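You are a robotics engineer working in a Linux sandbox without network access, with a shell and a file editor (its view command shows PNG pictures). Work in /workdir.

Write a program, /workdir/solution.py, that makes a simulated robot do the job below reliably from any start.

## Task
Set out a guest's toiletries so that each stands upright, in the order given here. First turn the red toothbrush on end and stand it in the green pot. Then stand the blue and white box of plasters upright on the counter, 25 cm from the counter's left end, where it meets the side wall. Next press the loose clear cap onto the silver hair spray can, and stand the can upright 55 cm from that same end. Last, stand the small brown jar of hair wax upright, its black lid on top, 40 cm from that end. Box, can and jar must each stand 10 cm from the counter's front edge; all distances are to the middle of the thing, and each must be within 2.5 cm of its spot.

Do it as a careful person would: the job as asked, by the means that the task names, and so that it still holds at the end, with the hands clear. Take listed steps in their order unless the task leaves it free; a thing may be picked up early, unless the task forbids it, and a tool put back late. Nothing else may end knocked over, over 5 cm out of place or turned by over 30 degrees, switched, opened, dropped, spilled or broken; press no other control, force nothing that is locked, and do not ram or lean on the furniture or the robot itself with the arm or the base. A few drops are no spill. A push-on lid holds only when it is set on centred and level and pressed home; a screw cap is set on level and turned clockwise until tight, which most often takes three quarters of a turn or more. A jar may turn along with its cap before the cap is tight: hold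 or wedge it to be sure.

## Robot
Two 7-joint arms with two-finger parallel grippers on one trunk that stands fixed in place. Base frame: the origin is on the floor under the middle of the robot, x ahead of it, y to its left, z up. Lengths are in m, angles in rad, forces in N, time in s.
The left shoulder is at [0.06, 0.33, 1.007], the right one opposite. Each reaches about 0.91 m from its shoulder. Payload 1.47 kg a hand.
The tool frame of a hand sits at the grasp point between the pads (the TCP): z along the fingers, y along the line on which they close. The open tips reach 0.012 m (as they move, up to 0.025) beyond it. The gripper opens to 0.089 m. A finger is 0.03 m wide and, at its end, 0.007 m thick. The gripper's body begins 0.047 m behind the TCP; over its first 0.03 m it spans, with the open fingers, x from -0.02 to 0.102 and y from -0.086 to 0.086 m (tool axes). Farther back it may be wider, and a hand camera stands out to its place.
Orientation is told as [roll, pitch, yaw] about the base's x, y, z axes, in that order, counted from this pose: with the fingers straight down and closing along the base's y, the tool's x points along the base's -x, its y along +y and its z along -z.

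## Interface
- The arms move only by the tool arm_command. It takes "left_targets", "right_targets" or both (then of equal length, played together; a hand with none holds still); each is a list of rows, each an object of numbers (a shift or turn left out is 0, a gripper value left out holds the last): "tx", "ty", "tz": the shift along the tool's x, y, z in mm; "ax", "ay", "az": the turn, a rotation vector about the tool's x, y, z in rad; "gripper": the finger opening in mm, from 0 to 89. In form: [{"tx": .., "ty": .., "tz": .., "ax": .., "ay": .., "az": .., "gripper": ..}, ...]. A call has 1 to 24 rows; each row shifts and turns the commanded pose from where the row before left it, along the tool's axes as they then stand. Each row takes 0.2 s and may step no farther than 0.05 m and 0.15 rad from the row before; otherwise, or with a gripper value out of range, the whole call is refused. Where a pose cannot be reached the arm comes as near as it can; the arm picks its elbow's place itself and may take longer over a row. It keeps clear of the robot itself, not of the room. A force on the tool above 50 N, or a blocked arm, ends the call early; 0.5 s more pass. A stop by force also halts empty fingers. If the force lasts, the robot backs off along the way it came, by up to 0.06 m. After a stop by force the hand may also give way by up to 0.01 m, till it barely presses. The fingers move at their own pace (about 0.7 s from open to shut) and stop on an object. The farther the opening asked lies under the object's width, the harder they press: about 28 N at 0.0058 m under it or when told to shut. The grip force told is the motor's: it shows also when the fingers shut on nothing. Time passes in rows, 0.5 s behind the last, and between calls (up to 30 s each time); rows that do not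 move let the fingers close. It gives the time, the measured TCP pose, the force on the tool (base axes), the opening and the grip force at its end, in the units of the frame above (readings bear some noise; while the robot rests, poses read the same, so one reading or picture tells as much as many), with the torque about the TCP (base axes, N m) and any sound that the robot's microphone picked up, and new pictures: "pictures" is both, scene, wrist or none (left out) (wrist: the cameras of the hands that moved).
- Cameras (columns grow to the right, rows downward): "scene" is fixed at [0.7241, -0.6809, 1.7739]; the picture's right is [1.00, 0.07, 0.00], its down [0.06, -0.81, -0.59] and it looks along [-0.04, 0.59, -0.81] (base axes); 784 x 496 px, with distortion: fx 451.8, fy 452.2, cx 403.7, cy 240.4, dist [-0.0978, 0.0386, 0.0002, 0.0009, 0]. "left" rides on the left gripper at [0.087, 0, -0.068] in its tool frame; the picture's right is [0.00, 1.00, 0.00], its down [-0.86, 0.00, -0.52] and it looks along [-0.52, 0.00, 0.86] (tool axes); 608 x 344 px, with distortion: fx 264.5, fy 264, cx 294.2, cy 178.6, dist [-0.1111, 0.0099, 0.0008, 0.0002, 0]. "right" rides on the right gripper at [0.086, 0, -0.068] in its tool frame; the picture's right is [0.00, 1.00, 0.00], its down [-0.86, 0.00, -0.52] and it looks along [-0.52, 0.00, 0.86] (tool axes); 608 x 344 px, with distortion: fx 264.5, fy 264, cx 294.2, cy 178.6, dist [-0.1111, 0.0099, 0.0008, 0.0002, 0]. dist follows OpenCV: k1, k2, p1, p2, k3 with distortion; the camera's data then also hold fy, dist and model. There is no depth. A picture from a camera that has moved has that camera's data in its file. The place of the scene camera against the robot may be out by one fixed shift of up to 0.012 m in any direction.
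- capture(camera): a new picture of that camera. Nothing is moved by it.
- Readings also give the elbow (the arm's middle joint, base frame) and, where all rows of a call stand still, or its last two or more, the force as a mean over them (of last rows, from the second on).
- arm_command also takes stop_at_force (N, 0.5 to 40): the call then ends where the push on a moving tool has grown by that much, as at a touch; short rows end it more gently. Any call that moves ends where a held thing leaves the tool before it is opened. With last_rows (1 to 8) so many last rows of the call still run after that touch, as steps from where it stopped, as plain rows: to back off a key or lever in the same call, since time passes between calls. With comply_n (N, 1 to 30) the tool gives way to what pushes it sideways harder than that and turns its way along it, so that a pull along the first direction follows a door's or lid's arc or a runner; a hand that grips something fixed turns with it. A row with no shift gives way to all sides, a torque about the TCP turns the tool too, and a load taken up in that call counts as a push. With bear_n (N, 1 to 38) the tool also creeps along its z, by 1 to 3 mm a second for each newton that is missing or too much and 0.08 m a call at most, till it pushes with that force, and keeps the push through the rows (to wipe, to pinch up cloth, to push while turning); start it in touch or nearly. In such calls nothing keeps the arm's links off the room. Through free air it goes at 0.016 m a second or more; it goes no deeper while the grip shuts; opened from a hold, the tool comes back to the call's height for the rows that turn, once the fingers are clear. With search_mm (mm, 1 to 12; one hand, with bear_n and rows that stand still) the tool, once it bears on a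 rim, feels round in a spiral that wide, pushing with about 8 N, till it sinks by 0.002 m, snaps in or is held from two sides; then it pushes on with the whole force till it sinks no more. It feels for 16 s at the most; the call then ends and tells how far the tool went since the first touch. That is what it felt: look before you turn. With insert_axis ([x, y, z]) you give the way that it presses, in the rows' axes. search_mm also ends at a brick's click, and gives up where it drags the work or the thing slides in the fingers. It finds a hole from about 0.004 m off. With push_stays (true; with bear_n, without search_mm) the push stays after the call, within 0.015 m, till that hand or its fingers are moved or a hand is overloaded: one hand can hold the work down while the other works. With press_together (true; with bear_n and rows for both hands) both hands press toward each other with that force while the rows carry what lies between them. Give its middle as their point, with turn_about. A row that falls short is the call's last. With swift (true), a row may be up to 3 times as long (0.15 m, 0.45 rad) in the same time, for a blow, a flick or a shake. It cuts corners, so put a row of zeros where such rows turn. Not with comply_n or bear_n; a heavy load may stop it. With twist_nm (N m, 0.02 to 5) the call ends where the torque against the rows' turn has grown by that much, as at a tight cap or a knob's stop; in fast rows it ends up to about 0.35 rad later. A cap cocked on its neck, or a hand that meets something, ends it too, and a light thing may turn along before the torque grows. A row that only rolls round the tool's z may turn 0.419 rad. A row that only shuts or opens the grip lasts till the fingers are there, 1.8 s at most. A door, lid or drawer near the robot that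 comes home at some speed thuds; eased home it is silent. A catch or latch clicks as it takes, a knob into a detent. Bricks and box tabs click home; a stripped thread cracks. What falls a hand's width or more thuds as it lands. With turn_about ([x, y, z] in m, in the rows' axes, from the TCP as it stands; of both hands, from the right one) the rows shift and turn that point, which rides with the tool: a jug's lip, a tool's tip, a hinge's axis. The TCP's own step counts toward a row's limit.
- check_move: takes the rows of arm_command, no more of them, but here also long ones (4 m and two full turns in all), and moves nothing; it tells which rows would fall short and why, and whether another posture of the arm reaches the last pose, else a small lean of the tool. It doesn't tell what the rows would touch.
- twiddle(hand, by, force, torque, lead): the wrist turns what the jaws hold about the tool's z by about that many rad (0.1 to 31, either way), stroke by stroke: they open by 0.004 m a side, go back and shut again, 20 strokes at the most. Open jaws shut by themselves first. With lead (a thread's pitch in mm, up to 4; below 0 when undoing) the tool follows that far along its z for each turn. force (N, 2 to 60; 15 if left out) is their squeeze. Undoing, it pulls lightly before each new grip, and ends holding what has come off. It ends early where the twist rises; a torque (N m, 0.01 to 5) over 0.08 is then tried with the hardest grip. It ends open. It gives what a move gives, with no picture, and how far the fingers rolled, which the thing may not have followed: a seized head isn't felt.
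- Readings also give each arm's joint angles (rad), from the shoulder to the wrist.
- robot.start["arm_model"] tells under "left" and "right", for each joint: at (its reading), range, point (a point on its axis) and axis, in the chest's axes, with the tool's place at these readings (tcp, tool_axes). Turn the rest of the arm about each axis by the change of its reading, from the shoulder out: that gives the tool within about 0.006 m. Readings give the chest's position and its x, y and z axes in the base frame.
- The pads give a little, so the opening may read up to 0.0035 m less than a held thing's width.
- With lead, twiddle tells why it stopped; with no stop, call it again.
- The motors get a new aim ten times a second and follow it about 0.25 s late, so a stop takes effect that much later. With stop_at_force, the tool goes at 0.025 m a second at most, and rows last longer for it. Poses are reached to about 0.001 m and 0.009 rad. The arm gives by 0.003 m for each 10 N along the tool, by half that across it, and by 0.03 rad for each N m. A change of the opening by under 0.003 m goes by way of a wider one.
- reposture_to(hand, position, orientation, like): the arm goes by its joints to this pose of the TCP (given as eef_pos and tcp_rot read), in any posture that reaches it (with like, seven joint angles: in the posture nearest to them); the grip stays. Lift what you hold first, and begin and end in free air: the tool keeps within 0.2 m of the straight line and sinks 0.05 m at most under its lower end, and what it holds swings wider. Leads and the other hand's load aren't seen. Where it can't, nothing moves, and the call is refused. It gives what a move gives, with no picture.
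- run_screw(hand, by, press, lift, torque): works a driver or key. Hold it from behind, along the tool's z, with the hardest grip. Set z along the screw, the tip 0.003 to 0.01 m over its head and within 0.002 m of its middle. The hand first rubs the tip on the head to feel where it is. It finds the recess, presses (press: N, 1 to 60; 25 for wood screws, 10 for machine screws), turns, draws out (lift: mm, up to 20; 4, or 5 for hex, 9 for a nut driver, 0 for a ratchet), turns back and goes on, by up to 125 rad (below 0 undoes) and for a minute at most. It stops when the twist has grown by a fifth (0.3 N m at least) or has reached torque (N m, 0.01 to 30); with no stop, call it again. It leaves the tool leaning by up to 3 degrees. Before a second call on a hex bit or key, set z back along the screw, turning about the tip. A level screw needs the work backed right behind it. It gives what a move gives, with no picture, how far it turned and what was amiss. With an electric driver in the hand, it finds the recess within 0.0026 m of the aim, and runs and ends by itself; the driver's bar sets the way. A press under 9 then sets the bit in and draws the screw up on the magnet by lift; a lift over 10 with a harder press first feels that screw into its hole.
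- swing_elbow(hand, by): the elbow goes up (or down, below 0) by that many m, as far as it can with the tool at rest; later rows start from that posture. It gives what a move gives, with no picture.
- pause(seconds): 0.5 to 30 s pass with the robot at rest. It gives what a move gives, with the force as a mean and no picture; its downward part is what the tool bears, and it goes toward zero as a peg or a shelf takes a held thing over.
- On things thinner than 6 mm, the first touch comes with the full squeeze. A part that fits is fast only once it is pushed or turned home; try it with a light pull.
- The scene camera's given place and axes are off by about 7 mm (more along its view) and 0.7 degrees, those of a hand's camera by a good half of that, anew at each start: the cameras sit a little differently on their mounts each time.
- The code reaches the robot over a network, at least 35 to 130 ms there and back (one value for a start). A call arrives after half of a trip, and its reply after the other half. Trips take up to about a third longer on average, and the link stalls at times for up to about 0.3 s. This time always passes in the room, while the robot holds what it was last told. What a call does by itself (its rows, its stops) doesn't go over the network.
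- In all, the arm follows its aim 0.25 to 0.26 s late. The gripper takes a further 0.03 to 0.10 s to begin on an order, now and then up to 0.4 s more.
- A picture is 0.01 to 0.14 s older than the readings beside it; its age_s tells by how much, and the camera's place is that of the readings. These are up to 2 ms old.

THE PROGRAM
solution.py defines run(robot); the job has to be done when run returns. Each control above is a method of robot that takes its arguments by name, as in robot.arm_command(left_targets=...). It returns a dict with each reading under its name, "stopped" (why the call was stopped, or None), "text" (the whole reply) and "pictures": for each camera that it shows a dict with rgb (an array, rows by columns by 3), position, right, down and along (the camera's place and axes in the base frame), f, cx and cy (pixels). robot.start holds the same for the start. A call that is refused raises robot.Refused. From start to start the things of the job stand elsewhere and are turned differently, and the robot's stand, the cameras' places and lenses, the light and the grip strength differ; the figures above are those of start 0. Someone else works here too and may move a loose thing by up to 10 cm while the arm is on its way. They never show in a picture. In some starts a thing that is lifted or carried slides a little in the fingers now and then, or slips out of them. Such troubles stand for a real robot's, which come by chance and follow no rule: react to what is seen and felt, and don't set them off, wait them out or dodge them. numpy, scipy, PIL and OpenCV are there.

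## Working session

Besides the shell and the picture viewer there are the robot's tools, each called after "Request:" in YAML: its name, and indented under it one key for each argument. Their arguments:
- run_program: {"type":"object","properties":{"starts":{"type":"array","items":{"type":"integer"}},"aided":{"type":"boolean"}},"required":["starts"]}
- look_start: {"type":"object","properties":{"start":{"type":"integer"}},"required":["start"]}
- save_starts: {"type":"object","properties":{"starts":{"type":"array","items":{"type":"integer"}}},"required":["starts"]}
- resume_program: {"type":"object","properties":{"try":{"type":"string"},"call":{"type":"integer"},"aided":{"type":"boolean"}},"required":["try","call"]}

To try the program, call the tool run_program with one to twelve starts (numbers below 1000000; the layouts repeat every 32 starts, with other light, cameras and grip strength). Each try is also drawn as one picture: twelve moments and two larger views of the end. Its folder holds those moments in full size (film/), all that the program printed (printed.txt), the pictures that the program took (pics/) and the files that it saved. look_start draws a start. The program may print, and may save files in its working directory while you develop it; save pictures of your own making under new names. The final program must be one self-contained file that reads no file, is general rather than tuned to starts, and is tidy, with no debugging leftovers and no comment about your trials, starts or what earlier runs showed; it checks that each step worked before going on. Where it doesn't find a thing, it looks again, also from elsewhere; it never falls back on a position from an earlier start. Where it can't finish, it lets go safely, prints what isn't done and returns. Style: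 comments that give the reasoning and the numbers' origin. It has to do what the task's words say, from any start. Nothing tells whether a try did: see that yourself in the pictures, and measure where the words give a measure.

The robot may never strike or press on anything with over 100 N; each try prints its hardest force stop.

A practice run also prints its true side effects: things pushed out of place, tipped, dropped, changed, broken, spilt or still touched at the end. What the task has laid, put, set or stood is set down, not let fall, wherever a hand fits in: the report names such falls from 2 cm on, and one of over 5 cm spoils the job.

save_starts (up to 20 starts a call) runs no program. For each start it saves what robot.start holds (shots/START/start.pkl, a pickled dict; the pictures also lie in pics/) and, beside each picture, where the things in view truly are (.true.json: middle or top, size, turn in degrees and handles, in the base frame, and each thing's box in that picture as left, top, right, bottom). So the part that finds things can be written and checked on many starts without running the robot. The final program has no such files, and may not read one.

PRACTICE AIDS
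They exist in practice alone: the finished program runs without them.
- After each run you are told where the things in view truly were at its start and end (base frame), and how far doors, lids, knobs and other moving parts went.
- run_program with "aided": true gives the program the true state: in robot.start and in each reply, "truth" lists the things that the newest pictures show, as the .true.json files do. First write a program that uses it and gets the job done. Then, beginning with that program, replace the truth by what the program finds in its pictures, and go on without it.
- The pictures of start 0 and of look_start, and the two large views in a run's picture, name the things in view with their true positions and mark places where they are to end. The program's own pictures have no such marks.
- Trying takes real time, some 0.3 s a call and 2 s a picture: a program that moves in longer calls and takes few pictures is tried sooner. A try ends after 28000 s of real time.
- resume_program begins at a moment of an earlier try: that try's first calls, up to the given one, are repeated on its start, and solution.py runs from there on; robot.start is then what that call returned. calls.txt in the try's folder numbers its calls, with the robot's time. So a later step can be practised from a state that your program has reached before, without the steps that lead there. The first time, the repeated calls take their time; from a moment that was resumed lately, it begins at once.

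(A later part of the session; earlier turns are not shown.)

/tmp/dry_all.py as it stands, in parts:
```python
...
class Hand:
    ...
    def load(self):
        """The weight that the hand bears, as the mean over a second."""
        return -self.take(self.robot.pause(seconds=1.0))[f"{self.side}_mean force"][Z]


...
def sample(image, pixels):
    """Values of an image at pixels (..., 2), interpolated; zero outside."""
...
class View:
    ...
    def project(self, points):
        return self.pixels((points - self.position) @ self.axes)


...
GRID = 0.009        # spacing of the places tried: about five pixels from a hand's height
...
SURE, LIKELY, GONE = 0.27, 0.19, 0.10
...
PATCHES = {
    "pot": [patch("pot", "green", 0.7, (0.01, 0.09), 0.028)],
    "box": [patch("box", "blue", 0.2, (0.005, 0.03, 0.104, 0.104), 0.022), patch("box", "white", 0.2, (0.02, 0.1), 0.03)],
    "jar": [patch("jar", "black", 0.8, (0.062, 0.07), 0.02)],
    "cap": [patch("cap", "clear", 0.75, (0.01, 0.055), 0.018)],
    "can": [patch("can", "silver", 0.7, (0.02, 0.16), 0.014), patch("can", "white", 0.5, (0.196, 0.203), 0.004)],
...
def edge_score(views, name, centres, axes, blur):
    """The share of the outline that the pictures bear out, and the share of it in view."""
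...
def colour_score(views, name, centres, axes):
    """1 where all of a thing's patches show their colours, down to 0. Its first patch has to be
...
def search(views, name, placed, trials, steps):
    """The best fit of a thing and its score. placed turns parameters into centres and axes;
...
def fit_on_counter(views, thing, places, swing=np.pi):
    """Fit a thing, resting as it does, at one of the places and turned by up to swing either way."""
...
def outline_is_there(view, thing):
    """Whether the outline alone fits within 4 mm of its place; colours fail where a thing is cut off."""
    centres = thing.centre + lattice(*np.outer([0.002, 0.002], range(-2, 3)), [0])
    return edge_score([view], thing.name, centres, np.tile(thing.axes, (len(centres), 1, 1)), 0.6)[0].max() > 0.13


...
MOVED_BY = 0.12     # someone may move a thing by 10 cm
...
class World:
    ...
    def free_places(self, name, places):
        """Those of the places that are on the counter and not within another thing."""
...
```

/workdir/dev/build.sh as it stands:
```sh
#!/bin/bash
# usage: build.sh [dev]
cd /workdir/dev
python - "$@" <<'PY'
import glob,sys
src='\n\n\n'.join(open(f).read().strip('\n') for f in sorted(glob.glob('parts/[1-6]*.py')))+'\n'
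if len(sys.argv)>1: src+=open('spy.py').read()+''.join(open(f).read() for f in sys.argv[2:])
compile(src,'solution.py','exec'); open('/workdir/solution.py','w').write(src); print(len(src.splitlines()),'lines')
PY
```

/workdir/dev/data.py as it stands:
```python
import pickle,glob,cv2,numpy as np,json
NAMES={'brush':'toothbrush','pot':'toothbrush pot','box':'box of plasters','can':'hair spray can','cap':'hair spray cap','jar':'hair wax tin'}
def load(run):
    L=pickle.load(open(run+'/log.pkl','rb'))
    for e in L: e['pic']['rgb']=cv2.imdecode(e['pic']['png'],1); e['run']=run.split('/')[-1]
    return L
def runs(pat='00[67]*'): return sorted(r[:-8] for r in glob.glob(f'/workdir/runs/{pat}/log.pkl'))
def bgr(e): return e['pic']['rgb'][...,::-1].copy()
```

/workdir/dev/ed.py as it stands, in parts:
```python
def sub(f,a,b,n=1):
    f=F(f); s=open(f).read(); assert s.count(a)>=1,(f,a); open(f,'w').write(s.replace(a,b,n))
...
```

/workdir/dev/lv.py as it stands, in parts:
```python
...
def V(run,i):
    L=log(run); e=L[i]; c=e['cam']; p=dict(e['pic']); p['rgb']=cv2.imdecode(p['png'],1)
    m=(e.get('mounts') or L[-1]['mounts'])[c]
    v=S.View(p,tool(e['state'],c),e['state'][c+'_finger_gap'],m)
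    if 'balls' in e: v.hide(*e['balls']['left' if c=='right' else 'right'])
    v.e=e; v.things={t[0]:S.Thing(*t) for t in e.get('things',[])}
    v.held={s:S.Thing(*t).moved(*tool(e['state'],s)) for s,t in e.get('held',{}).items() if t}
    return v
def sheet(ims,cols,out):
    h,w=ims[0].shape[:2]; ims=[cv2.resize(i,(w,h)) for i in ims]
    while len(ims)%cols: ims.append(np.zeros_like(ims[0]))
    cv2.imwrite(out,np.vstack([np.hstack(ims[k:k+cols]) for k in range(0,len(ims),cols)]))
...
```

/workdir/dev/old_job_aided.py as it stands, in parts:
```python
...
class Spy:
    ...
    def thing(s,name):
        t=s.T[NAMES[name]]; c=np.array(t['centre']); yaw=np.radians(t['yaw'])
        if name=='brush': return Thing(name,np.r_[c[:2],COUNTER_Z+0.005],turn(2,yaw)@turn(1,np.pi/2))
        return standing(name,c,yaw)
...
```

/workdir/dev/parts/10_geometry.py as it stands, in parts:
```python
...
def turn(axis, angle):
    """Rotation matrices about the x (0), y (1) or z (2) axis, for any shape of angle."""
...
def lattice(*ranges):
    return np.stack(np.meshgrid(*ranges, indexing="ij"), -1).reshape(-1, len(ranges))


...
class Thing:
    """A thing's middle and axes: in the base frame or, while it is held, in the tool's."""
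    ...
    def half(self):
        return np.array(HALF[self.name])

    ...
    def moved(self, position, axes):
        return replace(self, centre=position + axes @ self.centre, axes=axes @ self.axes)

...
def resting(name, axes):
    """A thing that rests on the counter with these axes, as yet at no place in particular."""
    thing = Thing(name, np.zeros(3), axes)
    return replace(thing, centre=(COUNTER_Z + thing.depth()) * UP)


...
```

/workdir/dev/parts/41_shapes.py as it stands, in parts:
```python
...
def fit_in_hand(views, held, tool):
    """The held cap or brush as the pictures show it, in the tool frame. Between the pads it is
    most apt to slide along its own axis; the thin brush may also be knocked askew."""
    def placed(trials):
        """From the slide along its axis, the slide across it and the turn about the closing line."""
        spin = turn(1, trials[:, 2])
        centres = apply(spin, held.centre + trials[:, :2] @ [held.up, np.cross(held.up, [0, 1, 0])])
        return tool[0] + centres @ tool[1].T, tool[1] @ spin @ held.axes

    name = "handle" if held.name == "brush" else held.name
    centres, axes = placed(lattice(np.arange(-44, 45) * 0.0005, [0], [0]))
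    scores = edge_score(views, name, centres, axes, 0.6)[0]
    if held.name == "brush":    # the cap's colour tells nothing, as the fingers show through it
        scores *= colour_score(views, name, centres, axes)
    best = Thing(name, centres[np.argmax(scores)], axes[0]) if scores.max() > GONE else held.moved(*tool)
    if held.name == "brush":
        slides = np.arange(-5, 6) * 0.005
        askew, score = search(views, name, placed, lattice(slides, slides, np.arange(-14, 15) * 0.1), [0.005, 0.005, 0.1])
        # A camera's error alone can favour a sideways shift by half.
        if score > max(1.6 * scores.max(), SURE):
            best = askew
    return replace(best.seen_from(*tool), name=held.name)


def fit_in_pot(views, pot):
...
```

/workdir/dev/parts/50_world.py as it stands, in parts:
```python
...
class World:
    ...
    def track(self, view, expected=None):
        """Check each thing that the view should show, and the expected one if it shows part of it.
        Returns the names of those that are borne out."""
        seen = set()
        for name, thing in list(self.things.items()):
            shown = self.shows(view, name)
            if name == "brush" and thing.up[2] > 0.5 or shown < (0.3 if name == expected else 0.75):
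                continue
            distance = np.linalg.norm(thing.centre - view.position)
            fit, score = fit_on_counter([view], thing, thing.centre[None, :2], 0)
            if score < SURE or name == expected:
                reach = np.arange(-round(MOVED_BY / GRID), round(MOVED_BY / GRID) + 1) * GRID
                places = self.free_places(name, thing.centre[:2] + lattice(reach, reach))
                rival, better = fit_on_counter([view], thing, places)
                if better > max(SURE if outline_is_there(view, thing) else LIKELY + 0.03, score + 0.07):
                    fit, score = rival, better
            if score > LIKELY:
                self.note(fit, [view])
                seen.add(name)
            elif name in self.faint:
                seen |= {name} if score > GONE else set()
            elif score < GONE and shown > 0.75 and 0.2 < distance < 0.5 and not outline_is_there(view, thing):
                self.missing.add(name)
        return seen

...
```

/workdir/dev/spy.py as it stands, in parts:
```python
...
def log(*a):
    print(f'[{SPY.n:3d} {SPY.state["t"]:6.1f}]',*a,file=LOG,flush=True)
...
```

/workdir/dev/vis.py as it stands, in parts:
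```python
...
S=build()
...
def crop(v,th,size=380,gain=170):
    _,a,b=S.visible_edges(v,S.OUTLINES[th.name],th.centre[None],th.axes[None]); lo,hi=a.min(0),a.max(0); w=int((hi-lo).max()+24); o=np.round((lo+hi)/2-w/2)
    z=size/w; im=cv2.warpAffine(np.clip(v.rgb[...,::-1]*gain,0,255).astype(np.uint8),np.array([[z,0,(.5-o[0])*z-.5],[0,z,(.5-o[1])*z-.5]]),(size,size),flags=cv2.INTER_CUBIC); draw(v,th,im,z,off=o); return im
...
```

```bash
cd /workdir/dev; cat > t_rival.py <<'E'
import re,glob,numpy as np
pat=re.compile(r'fit n=(\d+) v=1 d=([\d.]+) s=([\d.]+) (\w+) \[([^\]]*)\].*err \[([^\]]*)\]')
rows=[]
for f in sorted(glob.glob('../runs/01[2-9]*/log.txt')+glob.glob('../runs/0[2-9]*/log.txt')):
    prev=None
    for l in open(f):
        m=pat.search(l)
        if not m: prev=None; continue
        n,d,s,name,c,e=m.groups(); e=np.hypot(*np.array(eval(e))[:2]); cur=(int(n),float(d),float(s),name,np.array(eval(c)),e)
        if prev and prev[0]==1 and cur[0]>1 and cur[0]<800 and prev[3]==name and np.linalg.norm(prev[4]-cur[4])>12 and cur[2]>max(.2,prev[2]+.05):
            rows.append((name,prev[2],round(prev[5]),cur[2],round(cur[5]),prev[1],cur[1],f.split('/')[2],l[:12]))
        prev=cur
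for r in sorted(rows): print(r)
E
python t_rival.py; for r in 012_start44 014_start53; do grep -v 'fit n=\|view ' ../runs/$r/log.txt | cut -c1-200 | sed -n '5,20p'; done
```

```text
('box', 0.0, 70, 0.44, 0, 0.21, 0.21, '013_start46', '[ 64  127.8]')
('box', 0.0, 118, 0.29, 1, 0.31, 0.32, '019_start96', '[ 63  145.8]')
('box', 0.01, 4, 0.21, 40, 0.39, 0.42, '019_start73', '[ 92  196.8]')
('box', 0.01, 4, 0.22, 24, 0.25, 0.25, '016_start0', '[115  222.7]')
('box', 0.01, 5, 0.21, 54, 0.13, 0.12, '019_start92', '[ 52  110.3]')
('box', 0.01, 6, 0.26, 93, 0.13, 0.21, '019_start72', '[ 52  117.5]')
('box', 0.05, 24, 0.34, 2, 0.29, 0.29, '016_start0', '[119  229.5]')
('box', 0.08, 77, 0.31, 6, 0.31, 0.34, '016_start7', '[ 86  171.2]')
('box', 0.14, 51, 0.32, 3, 0.45, 0.43, '019_start91', '[126  252.8]')
('box', 0.16, 5, 0.31, 115, 0.12, 0.22, '019_start96', '[ 57  129.2]')
('box', 0.19, 7, 0.29, 54, 0.62, 0.66, '019_start91', '[123  241.4]')
('box', 0.19, 22, 0.33, 7, 0.45, 0.46, '014_start63', '[101  190.3]')
('box', 0.19, 22, 0.41, 7, 0.2, 0.22, '015_start65', '[ 62  130.4]')
('box', 0.2, 2, 0.27, 20, 0.25, 0.26, '015_start59', '[114  224.9]')
('box', 0.21, 8, 0.29, 21, 0.5, 0.48, '014_start63', '[ 83  152.5]')
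('box', 0.22, 3, 0.32, 15, 0.63, 0.62, '014_start49', '[125  242.9]')
('box', 0.22, 18, 0.42, 1, 0.2, 0.2, '014_start41', '[ 62  123.8]')
('box', 0.22, 19, 0.43, 3, 0.22, 0.21, '016_start9', '[ 63  118.7]')
('box', 0.36, 5, 0.5, 89, 0.14, 0.22, '016_start7', '[ 79  158.8]')
('brush', 0.0, 15, 0.58, 2, 0.14, 0.14, '016_start11', '[ 23   49.4]')
('brush', 0.0, 65, 0.51, 8, 0.14, 0.16, '015_start58', '[ 16   47.4]')
('brush', 0.0, 68, 0.52, 2, 0.19, 0.24, '019_start74', '[ 17   47.9]')
('brush', 0.0, 83, 0.52, 19, 0.14, 0.16, '016_start11', '[ 16   39.9]')
('brush', 0.0, 95, 0.35, 14, 0.16, 0.16, '015_start60', '[ 19   49.7]')
[  9   35.4] plan_pick right brush [0.49, -0.08, 0.84, -1.51, 0.0, 0.0] 3.9s
[ 18   52.2]    feel 4 False short of aim [0.4, -0.9, 0.6] F [0.2, -0.1, -0.7] gap 0.0245
[ 21   54.9]    feel 2 True short of aim [0.5, -0.9, 6.9] F [-0.2, -0.9, 1.7] gap 0.0154
[ 23   56.6]   holding brush 0.0097 err [0.1, -0.7, -1.0] tilt 2 yaw 94.0
[ 30   69.7]     inhand s=0.37 before=0.22 shift [2.1, -0.0, 0.8] turn 0.191 | old err [0.5, 2.1, 1.3] tilt 78 yaw 76.0 | new err [0.6, 2.5, -0.9] tilt 78 yaw 76.0
[ 31   70.9]   carried to [0.64, -0.23, 0.96, -1.83, -1.4, 0.0] 0.0091 2.0s
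[ 33   78.2]    feel 2.5 True short of aim [-1.0, 1.3, 20.6] F [0.6, -0.6, 0.8] gap 0.0091
[ 38   82.3]   let go brush [640.8, -216.9, 917.9] up [0.04, 0.17, 0.99] x [0.25, 0.95, -0.17] err [-1.2, 4.1, 12.9] tilt 57 yaw 71.0
[ 43   94.3]       inpot s=0.71 brush [642.9, -220.4, 905.0] up [0.16, 0.46, 0.87] x [0.0, 0.89, -0.47] err [0.9, 0.6, 0.0] tilt 57 yaw 71.0
[ 44  100.5] plan_pick left box [0.65, 0.39, 0.91, 8.71, 0.0, 0.0] 2.6s
[ 53  115.4]    feel 4 False short of aim [-2.2, 0.1, -1.1] F [0.0, -0.3, 0.0] gap 0.0562
[ 56  117.7]   holding box 0.0256 err [2.6, -2.9, -0.5] tilt 1 yaw -40.0
[ 60  124.9]     inhand s=0.32 before=0.20 shift [-53.1, 0.0, 14.6] turn -0.671 | old err [-2.2, -3.0, -0.1] tilt 1 yaw -120.0 | new err [-28.6, -49.1, -14.6] tilt 1 yaw -120.0
[ 60  124.9]   carried to [0.53, 0.33, 0.91, 7.33, 0.0, 0.0] 0.0256 1.5s
[ 61  127.4]    feel 2.5 True short of aim [-2.2, -0.7, 19.7] F [0.3, -0.1, -0.3] gap 0.0256
[ 62  128.4]   let go box [526.9, 329.3, 868.2] up [0.0, 0.0, 1.0] x [-0.5, -0.87, 0.0] err [-2.1, -2.7, 0.2] tilt 0 yaw -120.0
[  9   32.1] plan_pick right brush [0.46, -0.22, 0.84, 1.99, 0.0, 0.0] 2.9s
[ 18   49.0]    feel 4 False short of aim [0.7, -0.6, 1.1] F [-0.1, 0.2, 0.3] gap 0.0245
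[ 21   52.1]    feel 2 True short of aim [0.8, -0.3, 6.8] F [-0.3, -0.6, -0.4] gap 0.0157
[ 23   54.0]   holding brush 0.0096 err [-1.2, 2.5, -2.0] tilt 0 yaw -66.0
[ 28   69.9]    feel 6 False short of aim [-0.1, -0.8, 0.1] F [-1.2, 0.2, -1.0] gap 0.0096
[ 33   80.6]     inhand s=0.45 shift [-0.2, -0.0, 4.7] turn 0.000 | old err [-0.2, 1.1, -2.1] tilt 80 yaw 106.0 | new err [-1.4, 5.6, -2.7] tilt 80 yaw 106.0
[ 34   82.5]   carried to [0.57, -0.05, 0.96, -1.31, -1.4, 0.0] 0.0096 2.6s brush err [-1.0, 5.3, -2.9] tilt 80 yaw 106.0
[ 36   90.3]    feel 2.5 True short of aim [-0.5, 0.5, 26.8] F [0.5, -0.4, 0.1] gap 0.0096
[ 38   92.0]   let go brush [564.4, -30.1, 913.6] up [-0.05, 0.16, 0.99] x [-0.25, 0.95, -0.17] err [-1.6, 2.9, 8.6] tilt 57 yaw 107.0
[ 43  109.5]       inpot s=0.83 brush [566.5, -30.4, 905.0] up [-0.14, 0.46, 0.87] x [0.0, 0.88, -0.47] err [0.5, 2.6, 0.0] tilt 57 yaw 107.0
[ 44  115.7] plan_pick left box [0.5, 0.26, 0.91, 8.74, 0.0, 0.0] 2.4s
[ 53  129.8]    feel 4 False short of aim [0.3, 0.7, 2.4] F [-0.1, 0.0, -0.5] gap 0.0557
[ 56  132.7]   holding box 0.0257 err [0.6, 0.8, -0.5] tilt 0 yaw -40.0
[ 58  139.0]    feel 6 False short of aim [0.6, 0.3, 2.4] F [0.0, 0.5, 0.4] gap 0.0253
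[ 60  139.0]   carried to [0.48, 0.34, 0.91, 7.85, 0.0, 0.0] 0.0253 1.0s box err [-0.5, 0.4, -0.1] tilt 0 yaw -90.0
[ 61  141.6]    feel 2.5 True short of aim [-0.1, 0.1, 30.3] F [-0.5, 0.0, -0.5] gap 0.0253
```

```bash
cd /workdir/dev; cp -r parts parts_019; cat ed.py; python - <<'E'
from ed import *
sub(41,'''        askew, score = search(views, name, placed, lattice(slides, slides, np.arange(-14, 15) * 0.1), [0.005, 0.005, 0.1])
        # A camera's error alone can favour a sideways shift by half.
        if score > max(1.6 * scores.max(), SURE):
            best = askew
''','''        askew, score = search(views, name, placed, lattice(slides, slides, np.arange(-14, 15) * 0.1), [0.005, 0.005, 0.1])
        if score > max(1.6 * scores.max(), SURE):
            # The far camera's error alone can put the foot 13 mm to the side; then only the slide is taken.
            was = held.moved(*tool)
            aside = np.linalg.norm(np.cross(was.up, askew.centre - askew.half[2] * askew.up - was.centre))
            best = askew if aside > 0.016 else was.moved((askew.centre - was.centre) @ was.up * was.up, np.eye(3))
''')
sub(50,'''                reach = np.arange(-round(MOVED_BY / GRID), round(MOVED_BY / GRID) + 1) * GRID
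                places = self.free_places(name, thing.centre[:2] + lattice(reach, reach))
                rival, better = fit_on_counter([view], thing, places)
                if better > max(SURE if outline_is_there(view, thing) else LIKELY + 0.03, score + 0.07):
''','''                # With outline and colours still about its old place, it has at most been nudged.
                there = outline_is_there(view, thing)
                steps = round((0.027 if there and score > GONE else MOVED_BY) / GRID)
                reach = np.arange(-steps, steps + 1) * GRID
                places = self.free_places(name, thing.centre[:2] + lattice(reach, reach))
                rival, better = fit_on_counter([view], thing, places)
                if better > max(SURE if there else LIKELY + 0.03, score + 0.07):
''')
E
./build.sh dev; cat rp.py lv.py; grep -v ' view ' ../runs/016_start1/log.txt | sed -n '/FORCED/,$p' | cut -c1-200 | head -50
```

```text
def sub(f,a,b,n=1):
    f=F(f); s=open(f).read(); assert s.count(a)>=1,(f,a); open(f,'w').write(s.replace(a,b,n))
def cut(f,a,b,new):
    f=F(f); s=open(f).read(); i=s.index(a); j=s.index(b,i) if b else len(s); open(f,'w').write(s[:i]+new+s[j:])
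def F(f):
    import glob
    return glob.glob(f'/workdir/dev/parts/{f}_*.py')[0] if isinstance(f,int) else f
1951 lines
# rebuild a Job from a logged picture entry
import pickle,glob,sys,types,numpy as np
src='\n\n\n'.join(open(f).read().strip('\n') for f in sorted(glob.glob('/workdir/dev/parts/[1-6]*.py')))+'\n'
open('/tmp/rp_all.py','w').write(src); S=types.ModuleType('rp_all'); sys.modules['rp_all']=S; exec(compile(src,'/tmp/rp_all.py','exec'),S.__dict__)
def r2(v): return np.round(np.asarray(v,float),2).tolist()
def job(run,i):
    e=pickle.load(open(f'/workdir/runs/{run}/log.pkl','rb'))[i]
    st=pickle.load(open(f'/workdir/shots/{int(run.split("start")[1])%32}/start.pkl','rb'))
    R=types.SimpleNamespace(start=dict(e['state'],arm_model=st['arm_model']))
    j=S.Job(R); w=j.world; w.counter=S.Counter(*e['counter'])
    for t in e['things']: w.things[t[0]]=S.Thing(*t)
    for h in w.hands:
        t=e['held'][h.side]; h.held=t and S.Thing(*t); h.width=h.gap; h.mount=e['mounts'][h.side]
    j.e=e; return j
def index(run,n):
    return [i for i,e in enumerate(pickle.load(open(f'/workdir/runs/{run}/log.pkl','rb'))) if e['n']==n][0]
# helpers to view logged pictures of new-style runs
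import sys,pickle,numpy as np,cv2
sys.path.insert(0,'/workdir/dev')
from vis import *
_L={}
def log(run):
    if run not in _L: _L[run]=pickle.load(open(glob.glob(f'/workdir/runs/{run}/log.pkl')[0],'rb'))
    return _L[run]
def V(run,i):
    L=log(run); e=L[i]; c=e['cam']; p=dict(e['pic']); p['rgb']=cv2.imdecode(p['png'],1)
    m=(e.get('mounts') or L[-1]['mounts'])[c]
    v=S.View(p,tool(e['state'],c),e['state'][c+'_finger_gap'],m)
    if 'balls' in e: v.hide(*e['balls']['left' if c=='right' else 'right'])
    v.e=e; v.things={t[0]:S.Thing(*t) for t in e.get('things',[])}
    v.held={s:S.Thing(*t).moved(*tool(e['state'],s)) for s,t in e.get('held',{}).items() if t}
    return v
def sheet(ims,cols,out):
    h,w=ims[0].shape[:2]; ims=[cv2.resize(i,(w,h)) for i in ims]
    while len(ims)%cols: ims.append(np.zeros_like(ims[0]))
    cv2.imwrite(out,np.vstack([np.hstack(ims[k:k+cols]) for k in range(0,len(ims),cols)]))
if __name__=='__main__':
    ims=[]
    for a in sys.argv[1:]:
        run,idx=a.split(':')
        for i in map(int,idx.split(',')):
            v=V(run,i); im=show(v); im[v.shown<.5]=im[v.shown<.5]*.8+[40,0,0]
            for t in v.things.values(): draw(v,t,im,col=(0,200,0))
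            for t in v.held.values(): draw(v,t,im,col=(0,255,255))
            cv2.putText(im,f'{run[-9:]} {i} {v.e["cam"]}',(10,20),0,.6,(0,255,255),2); ims.append(im)
    sheet(ims,2,'/tmp/v.png')
[ 76  144.3] !! FORCED DROP ('cap', 'frac', 0.8, 0) [0.57, 0.09, 1.05, 4.09, -0.0, 0.0]
[ 77  145.3]   !! hair spray cap moved [0.567, 0.092, 1.031] -> [0.538, 0.138, 0.845] tilt 96 yaw -155.0->-141.0 hands [0.21 0.69]
[ 77  145.3]    heard: thud
[ 78  146.9]   !! hair spray cap moved [0.538, 0.138, 0.845] -> [0.544, 0.132, 0.842] tilt 90 yaw -141.0->-141.0 hands [0.21 0.69]
[ 78  146.9]    load 0.05
[ 80  149.7]   let go cap [566.9, 91.6, 1030.6] up [0.0, -0.01, 1.0] x [0.42, -0.91, -0.01] err [22.9, -40.4, 188.6] tilt 90 yaw -141.0
[ 80  149.7] !! TROUBLE the cap slipped out of the fingers
[ 80  149.7] !! find missing {'cap'}
[ 84  157.6]       fit n=1 v=2 d=0.35 s=0.41 can [553.1, -12.1, 918.5] up [0.0, 0.0, 1.0] x [1.0, 0.0, 0.0] err [1.1, -0.1, 8.5] tilt 0 yaw -64.0
[ 84  157.6]       fit n=1 v=2 d=0.34 s=0.21 capped [553.9, -13.8, 921.5] up [0.0, 0.0, 1.0] x [1.0, 0.0, 0.0] err [1.9, -1.8, 11.5] tilt 0 yaw -64.0
[ 84  157.6]       fit n=1439 v=2 d=0.47 s=0.11 cap [740.6, 28.4, 846.0] up [0.0, 0.0, 1.0] x [1.0, 0.0, 0.0] err [196.6, -103.6, 4.0] tilt 90 yaw -141.0
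[ 84  157.6]       fit n=4560 v=2 d=0.50 s=0.13 cap [788.0, 75.8, 846.0] up [0.0, 0.0, 1.0] x [1.0, 0.0, 0.0] err [244.0, -56.2, 4.0] tilt 90 yaw -141.0
[ 84  157.6]       fit n=1439 v=2 d=0.47 s=0.25 cap [734.8, 35.7, 842.0] up [-0.25, -0.97, 0.0] x [-0.0, -0.0, -1.0] err [190.8, -96.3, 0.0] tilt 90 yaw -141.0
[ 84  157.6]       fit n=4560 v=2 d=0.52 s=0.23 cap [789.2, 144.8, 842.0] up [-0.06, 1.0, 0.0] x [-0.0, 0.0, -1.0] err [245.2, 12.8, 0.0] tilt 90 yaw -141.0
[ 84  157.6] plan_pick left cap None 0.0s
[ 85  164.0] plan_pick right cap None 0.0s
[ 85  164.0] !! TROUBLE neither hand can bring the cap to its place
[ 85  164.0] !! make way cap
[ 85  164.0] plan_pick left cap None 0.0s
[ 85  164.0] plan_pick right cap None 0.0s
[ 85  164.0] plan_pick left cap None 0.0s
[ 85  164.0] plan_pick right cap None 0.0s
[ 85  164.0] plan_pick left cap None 0.0s
[ 85  164.0] plan_pick right cap None 0.0s
[ 85  164.0] plan_pick left cap None 0.0s
[ 85  164.0] plan_pick right cap None 0.0s
[ 85  164.0] !! TROUBLE neither hand can bring the cap to its place
[ 85  164.0] plan_pick left cap None 0.0s
[ 85  164.0] plan_pick right cap None 0.0s
[ 85  164.0] !! TROUBLE neither hand can bring the cap to its place
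[ 85  164.0] !! make way cap
[ 85  164.0] plan_pick left cap None 0.0s
[ 85  164.0] plan_pick right cap None 0.0s
[ 85  164.0] plan_pick left cap None 0.0s
[ 85  164.0] plan_pick right cap None 0.0s
[ 85  164.0] plan_pick left cap None 0.0s
[ 85  164.0] plan_pick right cap None 0.0s
[ 85  164.0] plan_pick left cap None 0.0s
[ 85  164.0] plan_pick right cap None 0.0s
[ 85  164.0] !! TROUBLE neither hand can bring the cap to its place
[ 85  164.0] plan_pick left cap None 0.0s
[ 85  164.0] plan_pick right cap None 0.0s
[ 85  164.0] !! TROUBLE neither hand can bring the cap to its place
[ 85  164.0] !! make way cap
[ 85  164.0] plan_pick left cap None 0.0s
[ 85  164.0] plan_pick right cap None 0.0s
[ 85  164.0] plan_pick left cap None 0.0s
[ 85  164.0] plan_pick right cap None 0.0s
[ 85  164.0] plan_pick left cap None 0.0s
[ 85  164.0] plan_pick right cap None 0.0s
```

```bash
cd /workdir/dev; export OMP_NUM_THREADS=1 OPENBLAS_NUM_THREADS=1; for s in 1 2 10; do grep -v 'plan_pick.*None' ../runs/016_start$s/log.txt | sed -n '/FORCED/,$p' | grep 'view\|!!' | cut -c1-170 | head -12; echo; done; cat vis.py
```

```text
[ 76  144.3] !! FORCED DROP ('cap', 'frac', 0.8, 0) [0.57, 0.09, 1.05, 4.09, -0.0, 0.0]
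[ 77  145.3]   !! hair spray cap moved [0.567, 0.092, 1.031] -> [0.538, 0.138, 0.845] tilt 96 yaw -155.0->-141.0 hands [0.21 0.69]
[ 78  146.9]   !! hair spray cap moved [0.538, 0.138, 0.845] -> [0.544, 0.132, 0.842] tilt 90 yaw -141.0->-141.0 hands [0.21 0.69]
[ 80  149.7] !! TROUBLE the cap slipped out of the fingers
[ 80  149.7] !! find missing {'cap'}
[ 81  155.1]     view left 29 [0.48, 0.19, 1.16, 6.28, 0.5, 0.0]
[ 83  157.6]     view left 30 [0.48, -0.01, 1.16, 6.28, 0.5, 0.0]
[ 85  164.0] !! TROUBLE neither hand can bring the cap to its place
[ 85  164.0] !! make way cap
[ 85  164.0] !! TROUBLE neither hand can bring the cap to its place
[ 85  164.0] !! TROUBLE neither hand can bring the cap to its place
[ 85  164.0] !! make way cap

[ 79  151.9] !! FORCED DROP ('cap', 'frac', 0.6, 0) [0.56, 0.2, 1.02, 4.35, -0.0, 0.0]
[ 80  152.8]   !! hair spray cap moved [0.554, 0.201, 1.003] -> [0.616, 0.189, 0.848] tilt 102 yaw -141.0->-93.0 hands [0.18 0.75]
[ 81  154.4]   !! hair spray cap moved [0.616, 0.189, 0.848] -> [0.599, 0.192, 0.842] tilt 90 yaw -93.0->-102.0 hands [0.18 0.75]
[ 83  157.1] !! TROUBLE the cap slipped out of the fingers
[ 83  157.1] !! find missing {'cap'}
[ 84  162.1]     view left 29 [0.48, 0.3, 1.16, 6.28, 0.5, 0.0]
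[ 86  164.5]     view left 30 [0.48, 0.1, 1.16, 6.28, 0.5, 0.0]
[ 88  170.9] !! TROUBLE neither hand can bring the cap to its place
[ 88  170.9] !! make way cap
[ 88  170.9] !! TROUBLE neither hand can bring the cap to its place
[ 88  170.9] !! TROUBLE neither hand can bring the cap to its place
[ 88  170.9] !! make way cap

[ 77  155.4] !! FORCED DROP ('cap', 'tip', 0.05, 1.2) [0.62, -0.02, 1.15, 5.5, 0.21, -0.0]
[ 81  160.6] !! TROUBLE the cap slipped out of the fingers
[ 81  160.6] !! find missing {'cap'}
[ 81  160.6] !! unbend [-0.57, 0.91, 1.63, 1.99, 0.61, -0.57, -1.44] [0.62, -0.02, 1.15, 5.5, 0.21, -0.0]
[ 82  161.4] !! unbent [-0.57, 0.91, 1.63, 1.99, 0.61, -0.57, -1.44] [0.64, -0.04, 1.14, 5.49, 1.41, -0.0]
[ 83  166.1]     view left 29 [0.48, 0.05, 1.21, 6.28, 0.5, 0.0]
[ 86  175.4]     view right 30 [0.48, -0.15, 1.16, 0.0, 0.5, 0.0]
[ 89  186.1]     view left 31 [0.6, -0.05, 1.16, 6.28, 0.5, 0.0]
[ 91  189.8]     view left 32 [0.38, -0.05, 1.16, 6.28, 0.5, 0.0]
[ 93  194.2]     view left 33 [0.54, 0.25, 1.16, 6.28, 0.5, 0.0]
[ 95  200.2]     view right 34 [0.54, -0.35, 1.16, 0.0, 0.5, 0.0]

import sys; sys.path.insert(0,'/workdir/dev')
from data import *
import glob
def build(upto='4'):
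    src=''.join(open(f).read()+'\n\n' for f in sorted(glob.glob('/workdir/dev/parts/[1-4]*.py')))
    g={'__name__':'vis_'}; import types; m=types.ModuleType('vis_'); sys.modules['vis_']=m; exec(compile(src,'all','exec'),m.__dict__); open('/tmp/all.py','w').write(src); return m
S=build()
from scipy.spatial.transform import Rotation
def tool(st,side): return np.array(st[side+'_eef_pos']),Rotation.from_euler('xyz',st[side+'_tcp_rot']).as_matrix()@np.diag([-1.,1,-1])
def start(i): return pickle.load(open(f'/workdir/shots/{i}/start.pkl','rb'))
def start_truth(i):
    T={}
    for c in ['scene','left','right']:
        for t in json.load(open(f'/workdir/shots/{i}/pics/000_{c}.true.json'))['things']:
            if t['name']=='toothbrush pot' and 'centre' not in t: t=dict(t,centre=[t['top'][0],t['top'][1],.866],yaw=0)
            T.setdefault(t['name'],t)
    j=T['hair wax tin']['centre']; T.setdefault('hair spray cap',dict(name='hair spray cap',centre=[j[0],j[1]+.1,.846],yaw=0))
    return T
def show(v): return np.ascontiguousarray(np.clip(v.rgb[...,::-1]*170,0,255).astype(np.uint8))
def thing_of(name,T):
    t=T[NAMES['can' if name=='capped' else name]]; c=np.array(t['centre']); yaw=np.radians(t.get('yaw',0))
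    if name=='brush': return S.Thing(name,np.r_[c[:2],S.COUNTER_Z+0.005],S.turn(2,yaw)@S.turn(1,np.pi/2))
    return S.standing(name,c,yaw)
def views(run):
    L=load(run); mounts={}
    for e in L:
        if e['cam']=='scene': continue
        a=(e['pic'],tool(e['state'],e['cam']),e['state'][e['cam']+'_finger_gap'])
        if e['cam'] not in mounts: mounts[e['cam']]=S.calibrated(S.View(*a))[0]
        e['args']=a+(mounts[e['cam']],)
    return [e for e in L if 'args' in e]
def draw(v,th,im,z=1,col=(0,0,255),off=(0,0)):
    _,a,b=S.visible_edges(v,S.OUTLINES[th.name],th.centre[None],th.axes[None])
    for p in (a+b)/2:
        if np.abs(p).max()<3000: cv2.circle(im,tuple(np.round((p-off+.5)*z-.5).astype(int)),1,col,-1)
def crop(v,th,size=380,gain=170):
    _,a,b=S.visible_edges(v,S.OUTLINES[th.name],th.centre[None],th.axes[None]); lo,hi=a.min(0),a.max(0); w=int((hi-lo).max()+24); o=np.round((lo+hi)/2-w/2)
    z=size/w; im=cv2.warpAffine(np.clip(v.rgb[...,::-1]*gain,0,255).astype(np.uint8),np.array([[z,0,(.5-o[0])*z-.5],[0,z,(.5-o[1])*z-.5]]),(size,size),flags=cv2.INTER_CUBIC); draw(v,th,im,z,off=o); return im
def dataset(): return pickle.load(open('/workdir/dev/set.pkl','rb'))
def view(e):
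    p=dict(e['args'][0]); p['rgb']=cv2.imdecode(p['png'],1); return S.View(p,*e['args'][1:])
def truth_counter(T): c=T['short counter']['top']; return S.Counter(np.array([c[0]-0.385,c[1]+0.31]),0.0)
```

```bash
cd /workdir/dev; export OMP_NUM_THREADS=1 OPENBLAS_NUM_THREADS=1; python lv.py 016_start1:29,30 016_start2:29,30 016_start10:29,31; python - <<'E'
import pickle
for s in (1,2,10,11):
    L=pickle.load(open(f'../runs/016_start{s}/log.pkl','rb')); print(s,L[-1]['truth']['hair spray cap'])
E
```

```text
1 {'name': 'hair spray cap', 'centre': [0.544, 0.132, 0.842], 'size': [0.052, 0.052, 0.06], 'yaw': -141.0, 'tilt': 90, 'foot_top_z': [0.815, 0.869]}
2 {'name': 'hair spray cap', 'centre': [0.599, 0.192, 0.842], 'size': [0.052, 0.052, 0.06], 'yaw': -102.0, 'tilt': 90, 'foot_top_z': [0.806, 0.878]}
10 {'name': 'hair spray cap', 'centre': [0.647, -0.046, 1.131], 'size': [0.052, 0.052, 0.06], 'yaw': 99.0, 'tilt': 69, 'foot_top_z': [1.091, 1.172]}
11 {'name': 'hair spray cap', 'centre': [0.46, 0.463, 0.846], 'size': [0.052, 0.052, 0.06], 'yaw': -149.0, 'tilt': 0, 'foot_top_z': [0.816, 0.876]}
```

View /tmp/v.png

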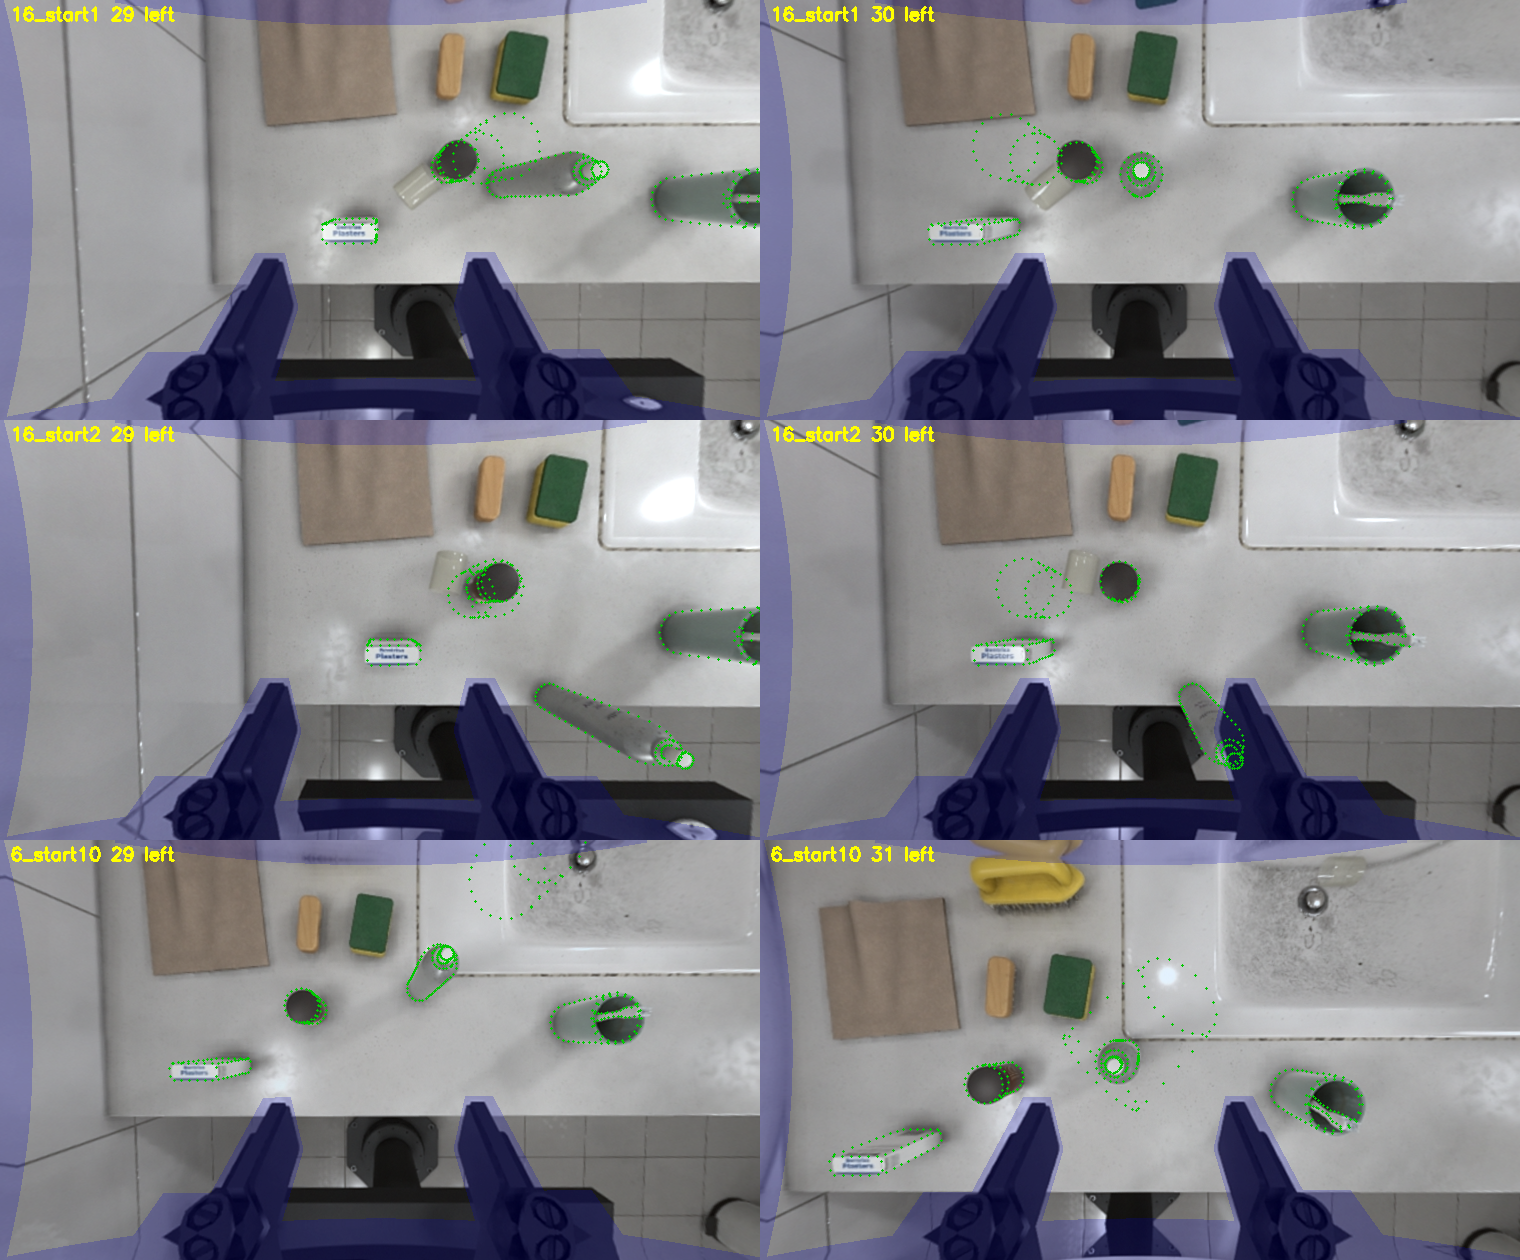

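```bash
cd /workdir/dev; export OMP_NUM_THREADS=1 OPENBLAS_NUM_THREADS=1; cat > t_lie.py <<'E'
from lv import *
ims=[]
for run,idx in (('016_start1',(29,30)),('016_start2',(29,30))):
    vs=[V(run,i) for i in idx]; t=vs[0].e['truth']['hair spray cap']; c=np.array(t['centre'])
    ly=S.resting('cap',S.turn(1,np.pi/2))
    r=np.arange(-1,2)*.009
    th,s=S.fit_on_counter(vs,ly,c[:2]+S.lattice(r,r)); print(run,s,th.centre,th.up)
    yaws=np.arange(0,6.28,.05); tr=S.lattice(np.arange(-4,5)*.002,np.arange(-4,5)*.002,yaws)
    cs=np.c_[c[:2]+tr[:,:2],np.full(len(tr),ly.centre[2])]; ax=S.turn(2,tr[:,2])@ly.axes
    e=S.edge_score(vs,'cap',cs,ax,.6)[0]; k=e.argmax(); th=S.Thing('cap',cs[k],ax[k]); print(' edge best',e[k],tr[k],'colour',S.colour_score(vs,'cap',cs[k:k+1],ax[k:k+1]))
    for v in vs:
        ims.append(crop(v,th)); pts=th.centre+S.PATCHES['cap'][0][2]@th.axes.T
        print(np.round(S.sample(v.colours,v.project(pts)),3).T)
    v=vs[0]
    for p in ([.74,.035],[.79,.145]): print(np.round(S.sample(v.colours,v.project(np.array([[*p,.84]]))),3))
sheet(ims,4,'/tmp/v.png')
E
python t_lie.py
```

```text
016_start1 0.27180990182078624 [0.54671875 0.13284375 0.842     ] [-6.14133069e-01  7.89202492e-01  6.12323400e-17]
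 edge best 0.26030487585398077 [4.0e-03 0.0e+00 5.4e+00] colour [1.]
[[ 9.740e-01  9.670e-01  1.072e+00  9.190e-01  9.880e-01  1.072e+00
   8.890e-01  9.740e-01  9.870e-01  9.710e-01  9.930e-01  8.540e-01]
 [ 7.000e-03  4.000e-03  5.000e-03  6.000e-03  5.000e-03 -1.000e-03
   7.000e-03  2.000e-03  4.000e-03  3.000e-03  2.000e-03  5.000e-03]
 [ 7.000e-02  6.900e-02  4.900e-02  7.200e-02  6.100e-02  5.400e-02
   7.900e-02  6.200e-02  6.700e-02  6.300e-02  5.300e-02  7.100e-02]]
[[ 9.670e-01  9.170e-01  9.250e-01  9.330e-01  1.066e+00  9.180e-01
   8.700e-01  9.160e-01  9.330e-01  9.070e-01  8.750e-01  8.460e-01]
 [-1.000e-03  5.000e-03  5.000e-03  4.000e-03 -9.000e-03  5.000e-03
   6.000e-03  4.000e-03  2.000e-03  9.000e-03  8.000e-03  3.000e-03]
 [ 6.400e-02  7.000e-02  6.200e-02  5.400e-02  3.000e-02  5.800e-02
   6.400e-02  5.800e-02  5.400e-02  5.700e-02  5.100e-02  4.100e-02]]
[[0.803 0.024 0.05 ]]
[[1.021 0.01  0.039]]
016_start2 0.3052180666679581 [0.59871875 0.19340625 0.842     ] [ 9.77374703e-01 -2.11515224e-01  6.12323400e-17]
 edge best 0.29287180775093474 [0.0e+00 2.0e-03 6.1e+00] colour [1.]
[[ 0.914  0.89   0.895  0.867  0.908  0.904  0.855  0.938  0.884  0.923
   0.953  0.844]
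 [ 0.007  0.002 -0.     0.012  0.006  0.011  0.004  0.     0.007  0.004
   0.005  0.003]
 [ 0.069  0.074  0.06   0.079  0.07   0.071  0.073  0.066  0.077  0.071
   0.071  0.079]]
[[0.914 0.886 0.846 0.889 0.897 0.87  0.854 0.875 0.893 0.961 0.862 0.899]
 [0.004 0.014 0.008 0.009 0.007 0.013 0.009 0.013 0.007 0.003 0.006 0.012]
 [0.063 0.072 0.059 0.073 0.066 0.062 0.076 0.062 0.066 0.06  0.062 0.07 ]]
[[ 0.398 -0.44   0.121]]
[[1.024 0.015 0.051]]
```

View /tmp/v.png

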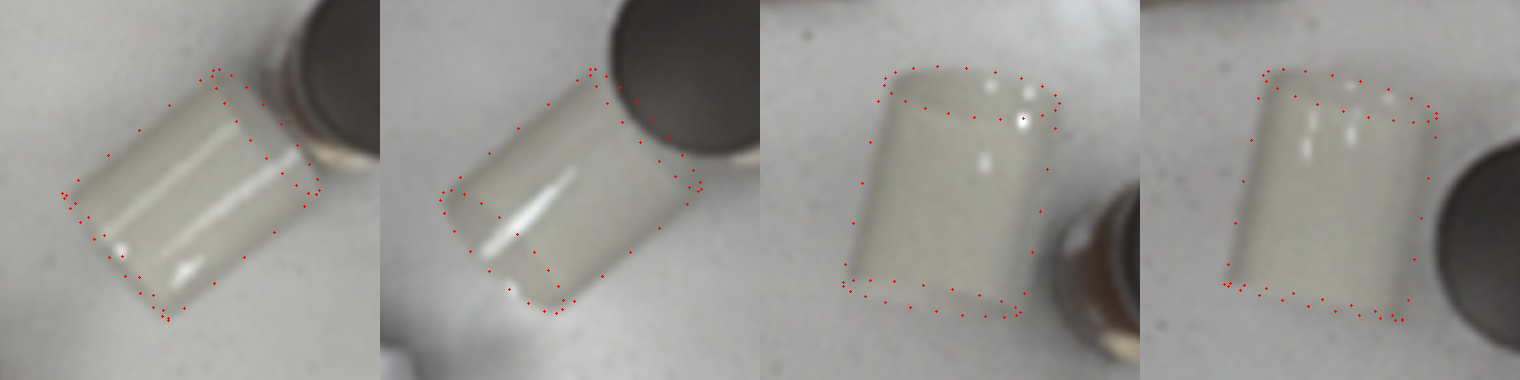

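```bash
cd /workdir/dev; python - <<'E'
import re,glob,numpy as np
n=0
for f in sorted(glob.glob('../runs/01[34589]*/log.txt')):
    hold=None; n+=1
    for l in open(f):
        m=re.search(r'holding (\w+) ([\d.]+) err (\[[^\]]*\])',l)
        if m: hold=(m[1],np.array(eval(m[3])))
        m=re.search(r'inhand (\w+).*old err (\[[^\]]*\])',l) or re.search(r'carried to .*s (box|jar|capped) err (\[[^\]]*\])',l)
        if m and hold:
            e=np.array(eval(m[2])); 
            if m[1]=='capped': e[2]-=11.5; d=e
            else: d=e-hold[1]*[0,0,m[1]!='brush']
            if abs(d[2])>3.5 or np.hypot(*d[:2])>7: print(f.split('/')[2],l[:12],m[1],hold[1],'->',e)
        if 'slipped' in l: print(f.split('/')[2],l.strip())
print(n)
E
```

```text
013_start42 [ 56  117.0] s [ 3.5 -2.8 -0.5] -> [ 0.5 -5.  15.4]
013_start42 [ 87  176.1] s [-0.2  0.2  0. ] -> [-0.1  1.  11.7]
013_start45 [ 30   68.1] s [-0.3  2.5 -2. ] -> [-0.2  1.5  2.4]
013_start45 [ 62  125.3] s [-3.4  3.6 -0.5] -> [ 0.1 -8.  -7.5]
013_start45 [ 92  175.9] s [0.2 0.2 0. ] -> [-0.2 -0.3 11.1]
013_start46 [ 59  121.2] s [ 2.4 -2.8 -0.5] -> [ -0.3 -29.9 -37.7]
013_start46 [ 82  150.6] !! TROUBLE the box slipped out of the fingers
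013_start46 [102  183.4] s [-0.7 -0.1  0. ] -> [ -0.1  -0.2 -12.3]
013_start46 [115  204.1] s [-0.7 -0.1  0. ] -> [ 0.1  0.1 11.5]
013_start48 [ 55  112.4] s [ 2.3 -1.7 -0.5] -> [-0.1 -2.3  6.5]
013_start48 [ 85  157.2] s [ 0.6 -0.3 -0. ] -> [ 0.1 -0.1 10.9]
014_start41 [ 57  119.0] box [-0.6  0.3 -0.5] -> [  0.1 -18.   13.4]
014_start50 [ 54  109.2] box [ 2.6 -1.8 -0.5] -> [-0.4 -2.4  3.9]
014_start52 [ 30   64.3] s [ 3.3 -7.5 -1. ] -> [ 0.3 -0.2 -8.2]
014_start53 [115  221.7] jar [0.4 0.2 2. ] -> [-5.6  1.3 17.7]
014_start54 [ 30   71.4] s [-1.2 -6.5 -1. ] -> [ 0.6  0.5 -7. ]
014_start54 [ 82  169.3] s [-0.7  0.3  0. ] -> [  0.4   0.2 -12.6]
014_start54 [ 86  175.6] s [-0.7  0.3  0. ] -> [10.4  5.7 -6.5]
014_start54 [ 95  195.6] s [-0.7  0.3  0. ] -> [ 7.5  4.6 -8.1]
014_start54 [100  205.0] s [-0.7  0.3  0. ] -> [ 31.   17.8 -16.2]
014_start54 [104  212.6] s [-0.7  0.3  0. ] -> [24.1 13.6  0.8]
014_start54 [108  220.7] s [-0.7  0.3  0. ] -> [ 16.1   9.3 -13.1]
014_start55 [ 81  163.6] s [ 0.5 -0.   0. ] -> [-0.4  0.5  4.6]
014_start63 [ 79  146.0] s [ 0.2 -1.5  0. ] -> [-5.2 -9.5 -5.5]
014_start63 [113  222.7] capped [ 0.2 -1.5  0. ] -> [ 17.  419.5  16.1]
015_start58 [ 37   84.1] brush [-1.7 -7.5 -1. ] -> [ 0.1 -0.9 -4.6]
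015_start58 [ 64  135.3] box [-0.4 -0.2 -0.5] -> [-0.3 -1.4  3.4]
015_start61 [ 76  152.2] cap [-0.5 -0.5 -0. ] -> [ 0.8  0.3 -4.1]
015_start65 [ 57  125.5] box [ 1.3 -0.7  0.1] -> [  0.4 -20.9  13.4]
015_start66 [ 27   63.0] !! TROUBLE the brush slipped out of the fingers
015_start66 [104  206.7] cap [0.1 0.  0. ] -> [-0.7 -0.8 -7.4]
015_start66 [136  252.6] jar [-0.5 -0.5  2. ] -> [-2.7 -2.9 17.6]
019_start69 [ 31   66.1] brush [ 6.3 -1.4 -1. ] -> [-0.1  0.4 -6.6]
019_start75 [ 28   62.2] brush [ 3.3 -6.2 -1. ] -> [ 0.4  0.6 -6.7]
019_start90 [ 31   65.8] brush [ 0.3 -5.8 -2. ] -> [-0.5  1.2 -6. ]
019_start91 [ 32   76.6] brush [-2.7 -6.4 -1. ] -> [ 0.3 -0.2 -6.5]
019_start96 [ 37   78.9] brush [-1.  -0.4 -2. ] -> [ 0.6 -6.7 -4.1]
41
```

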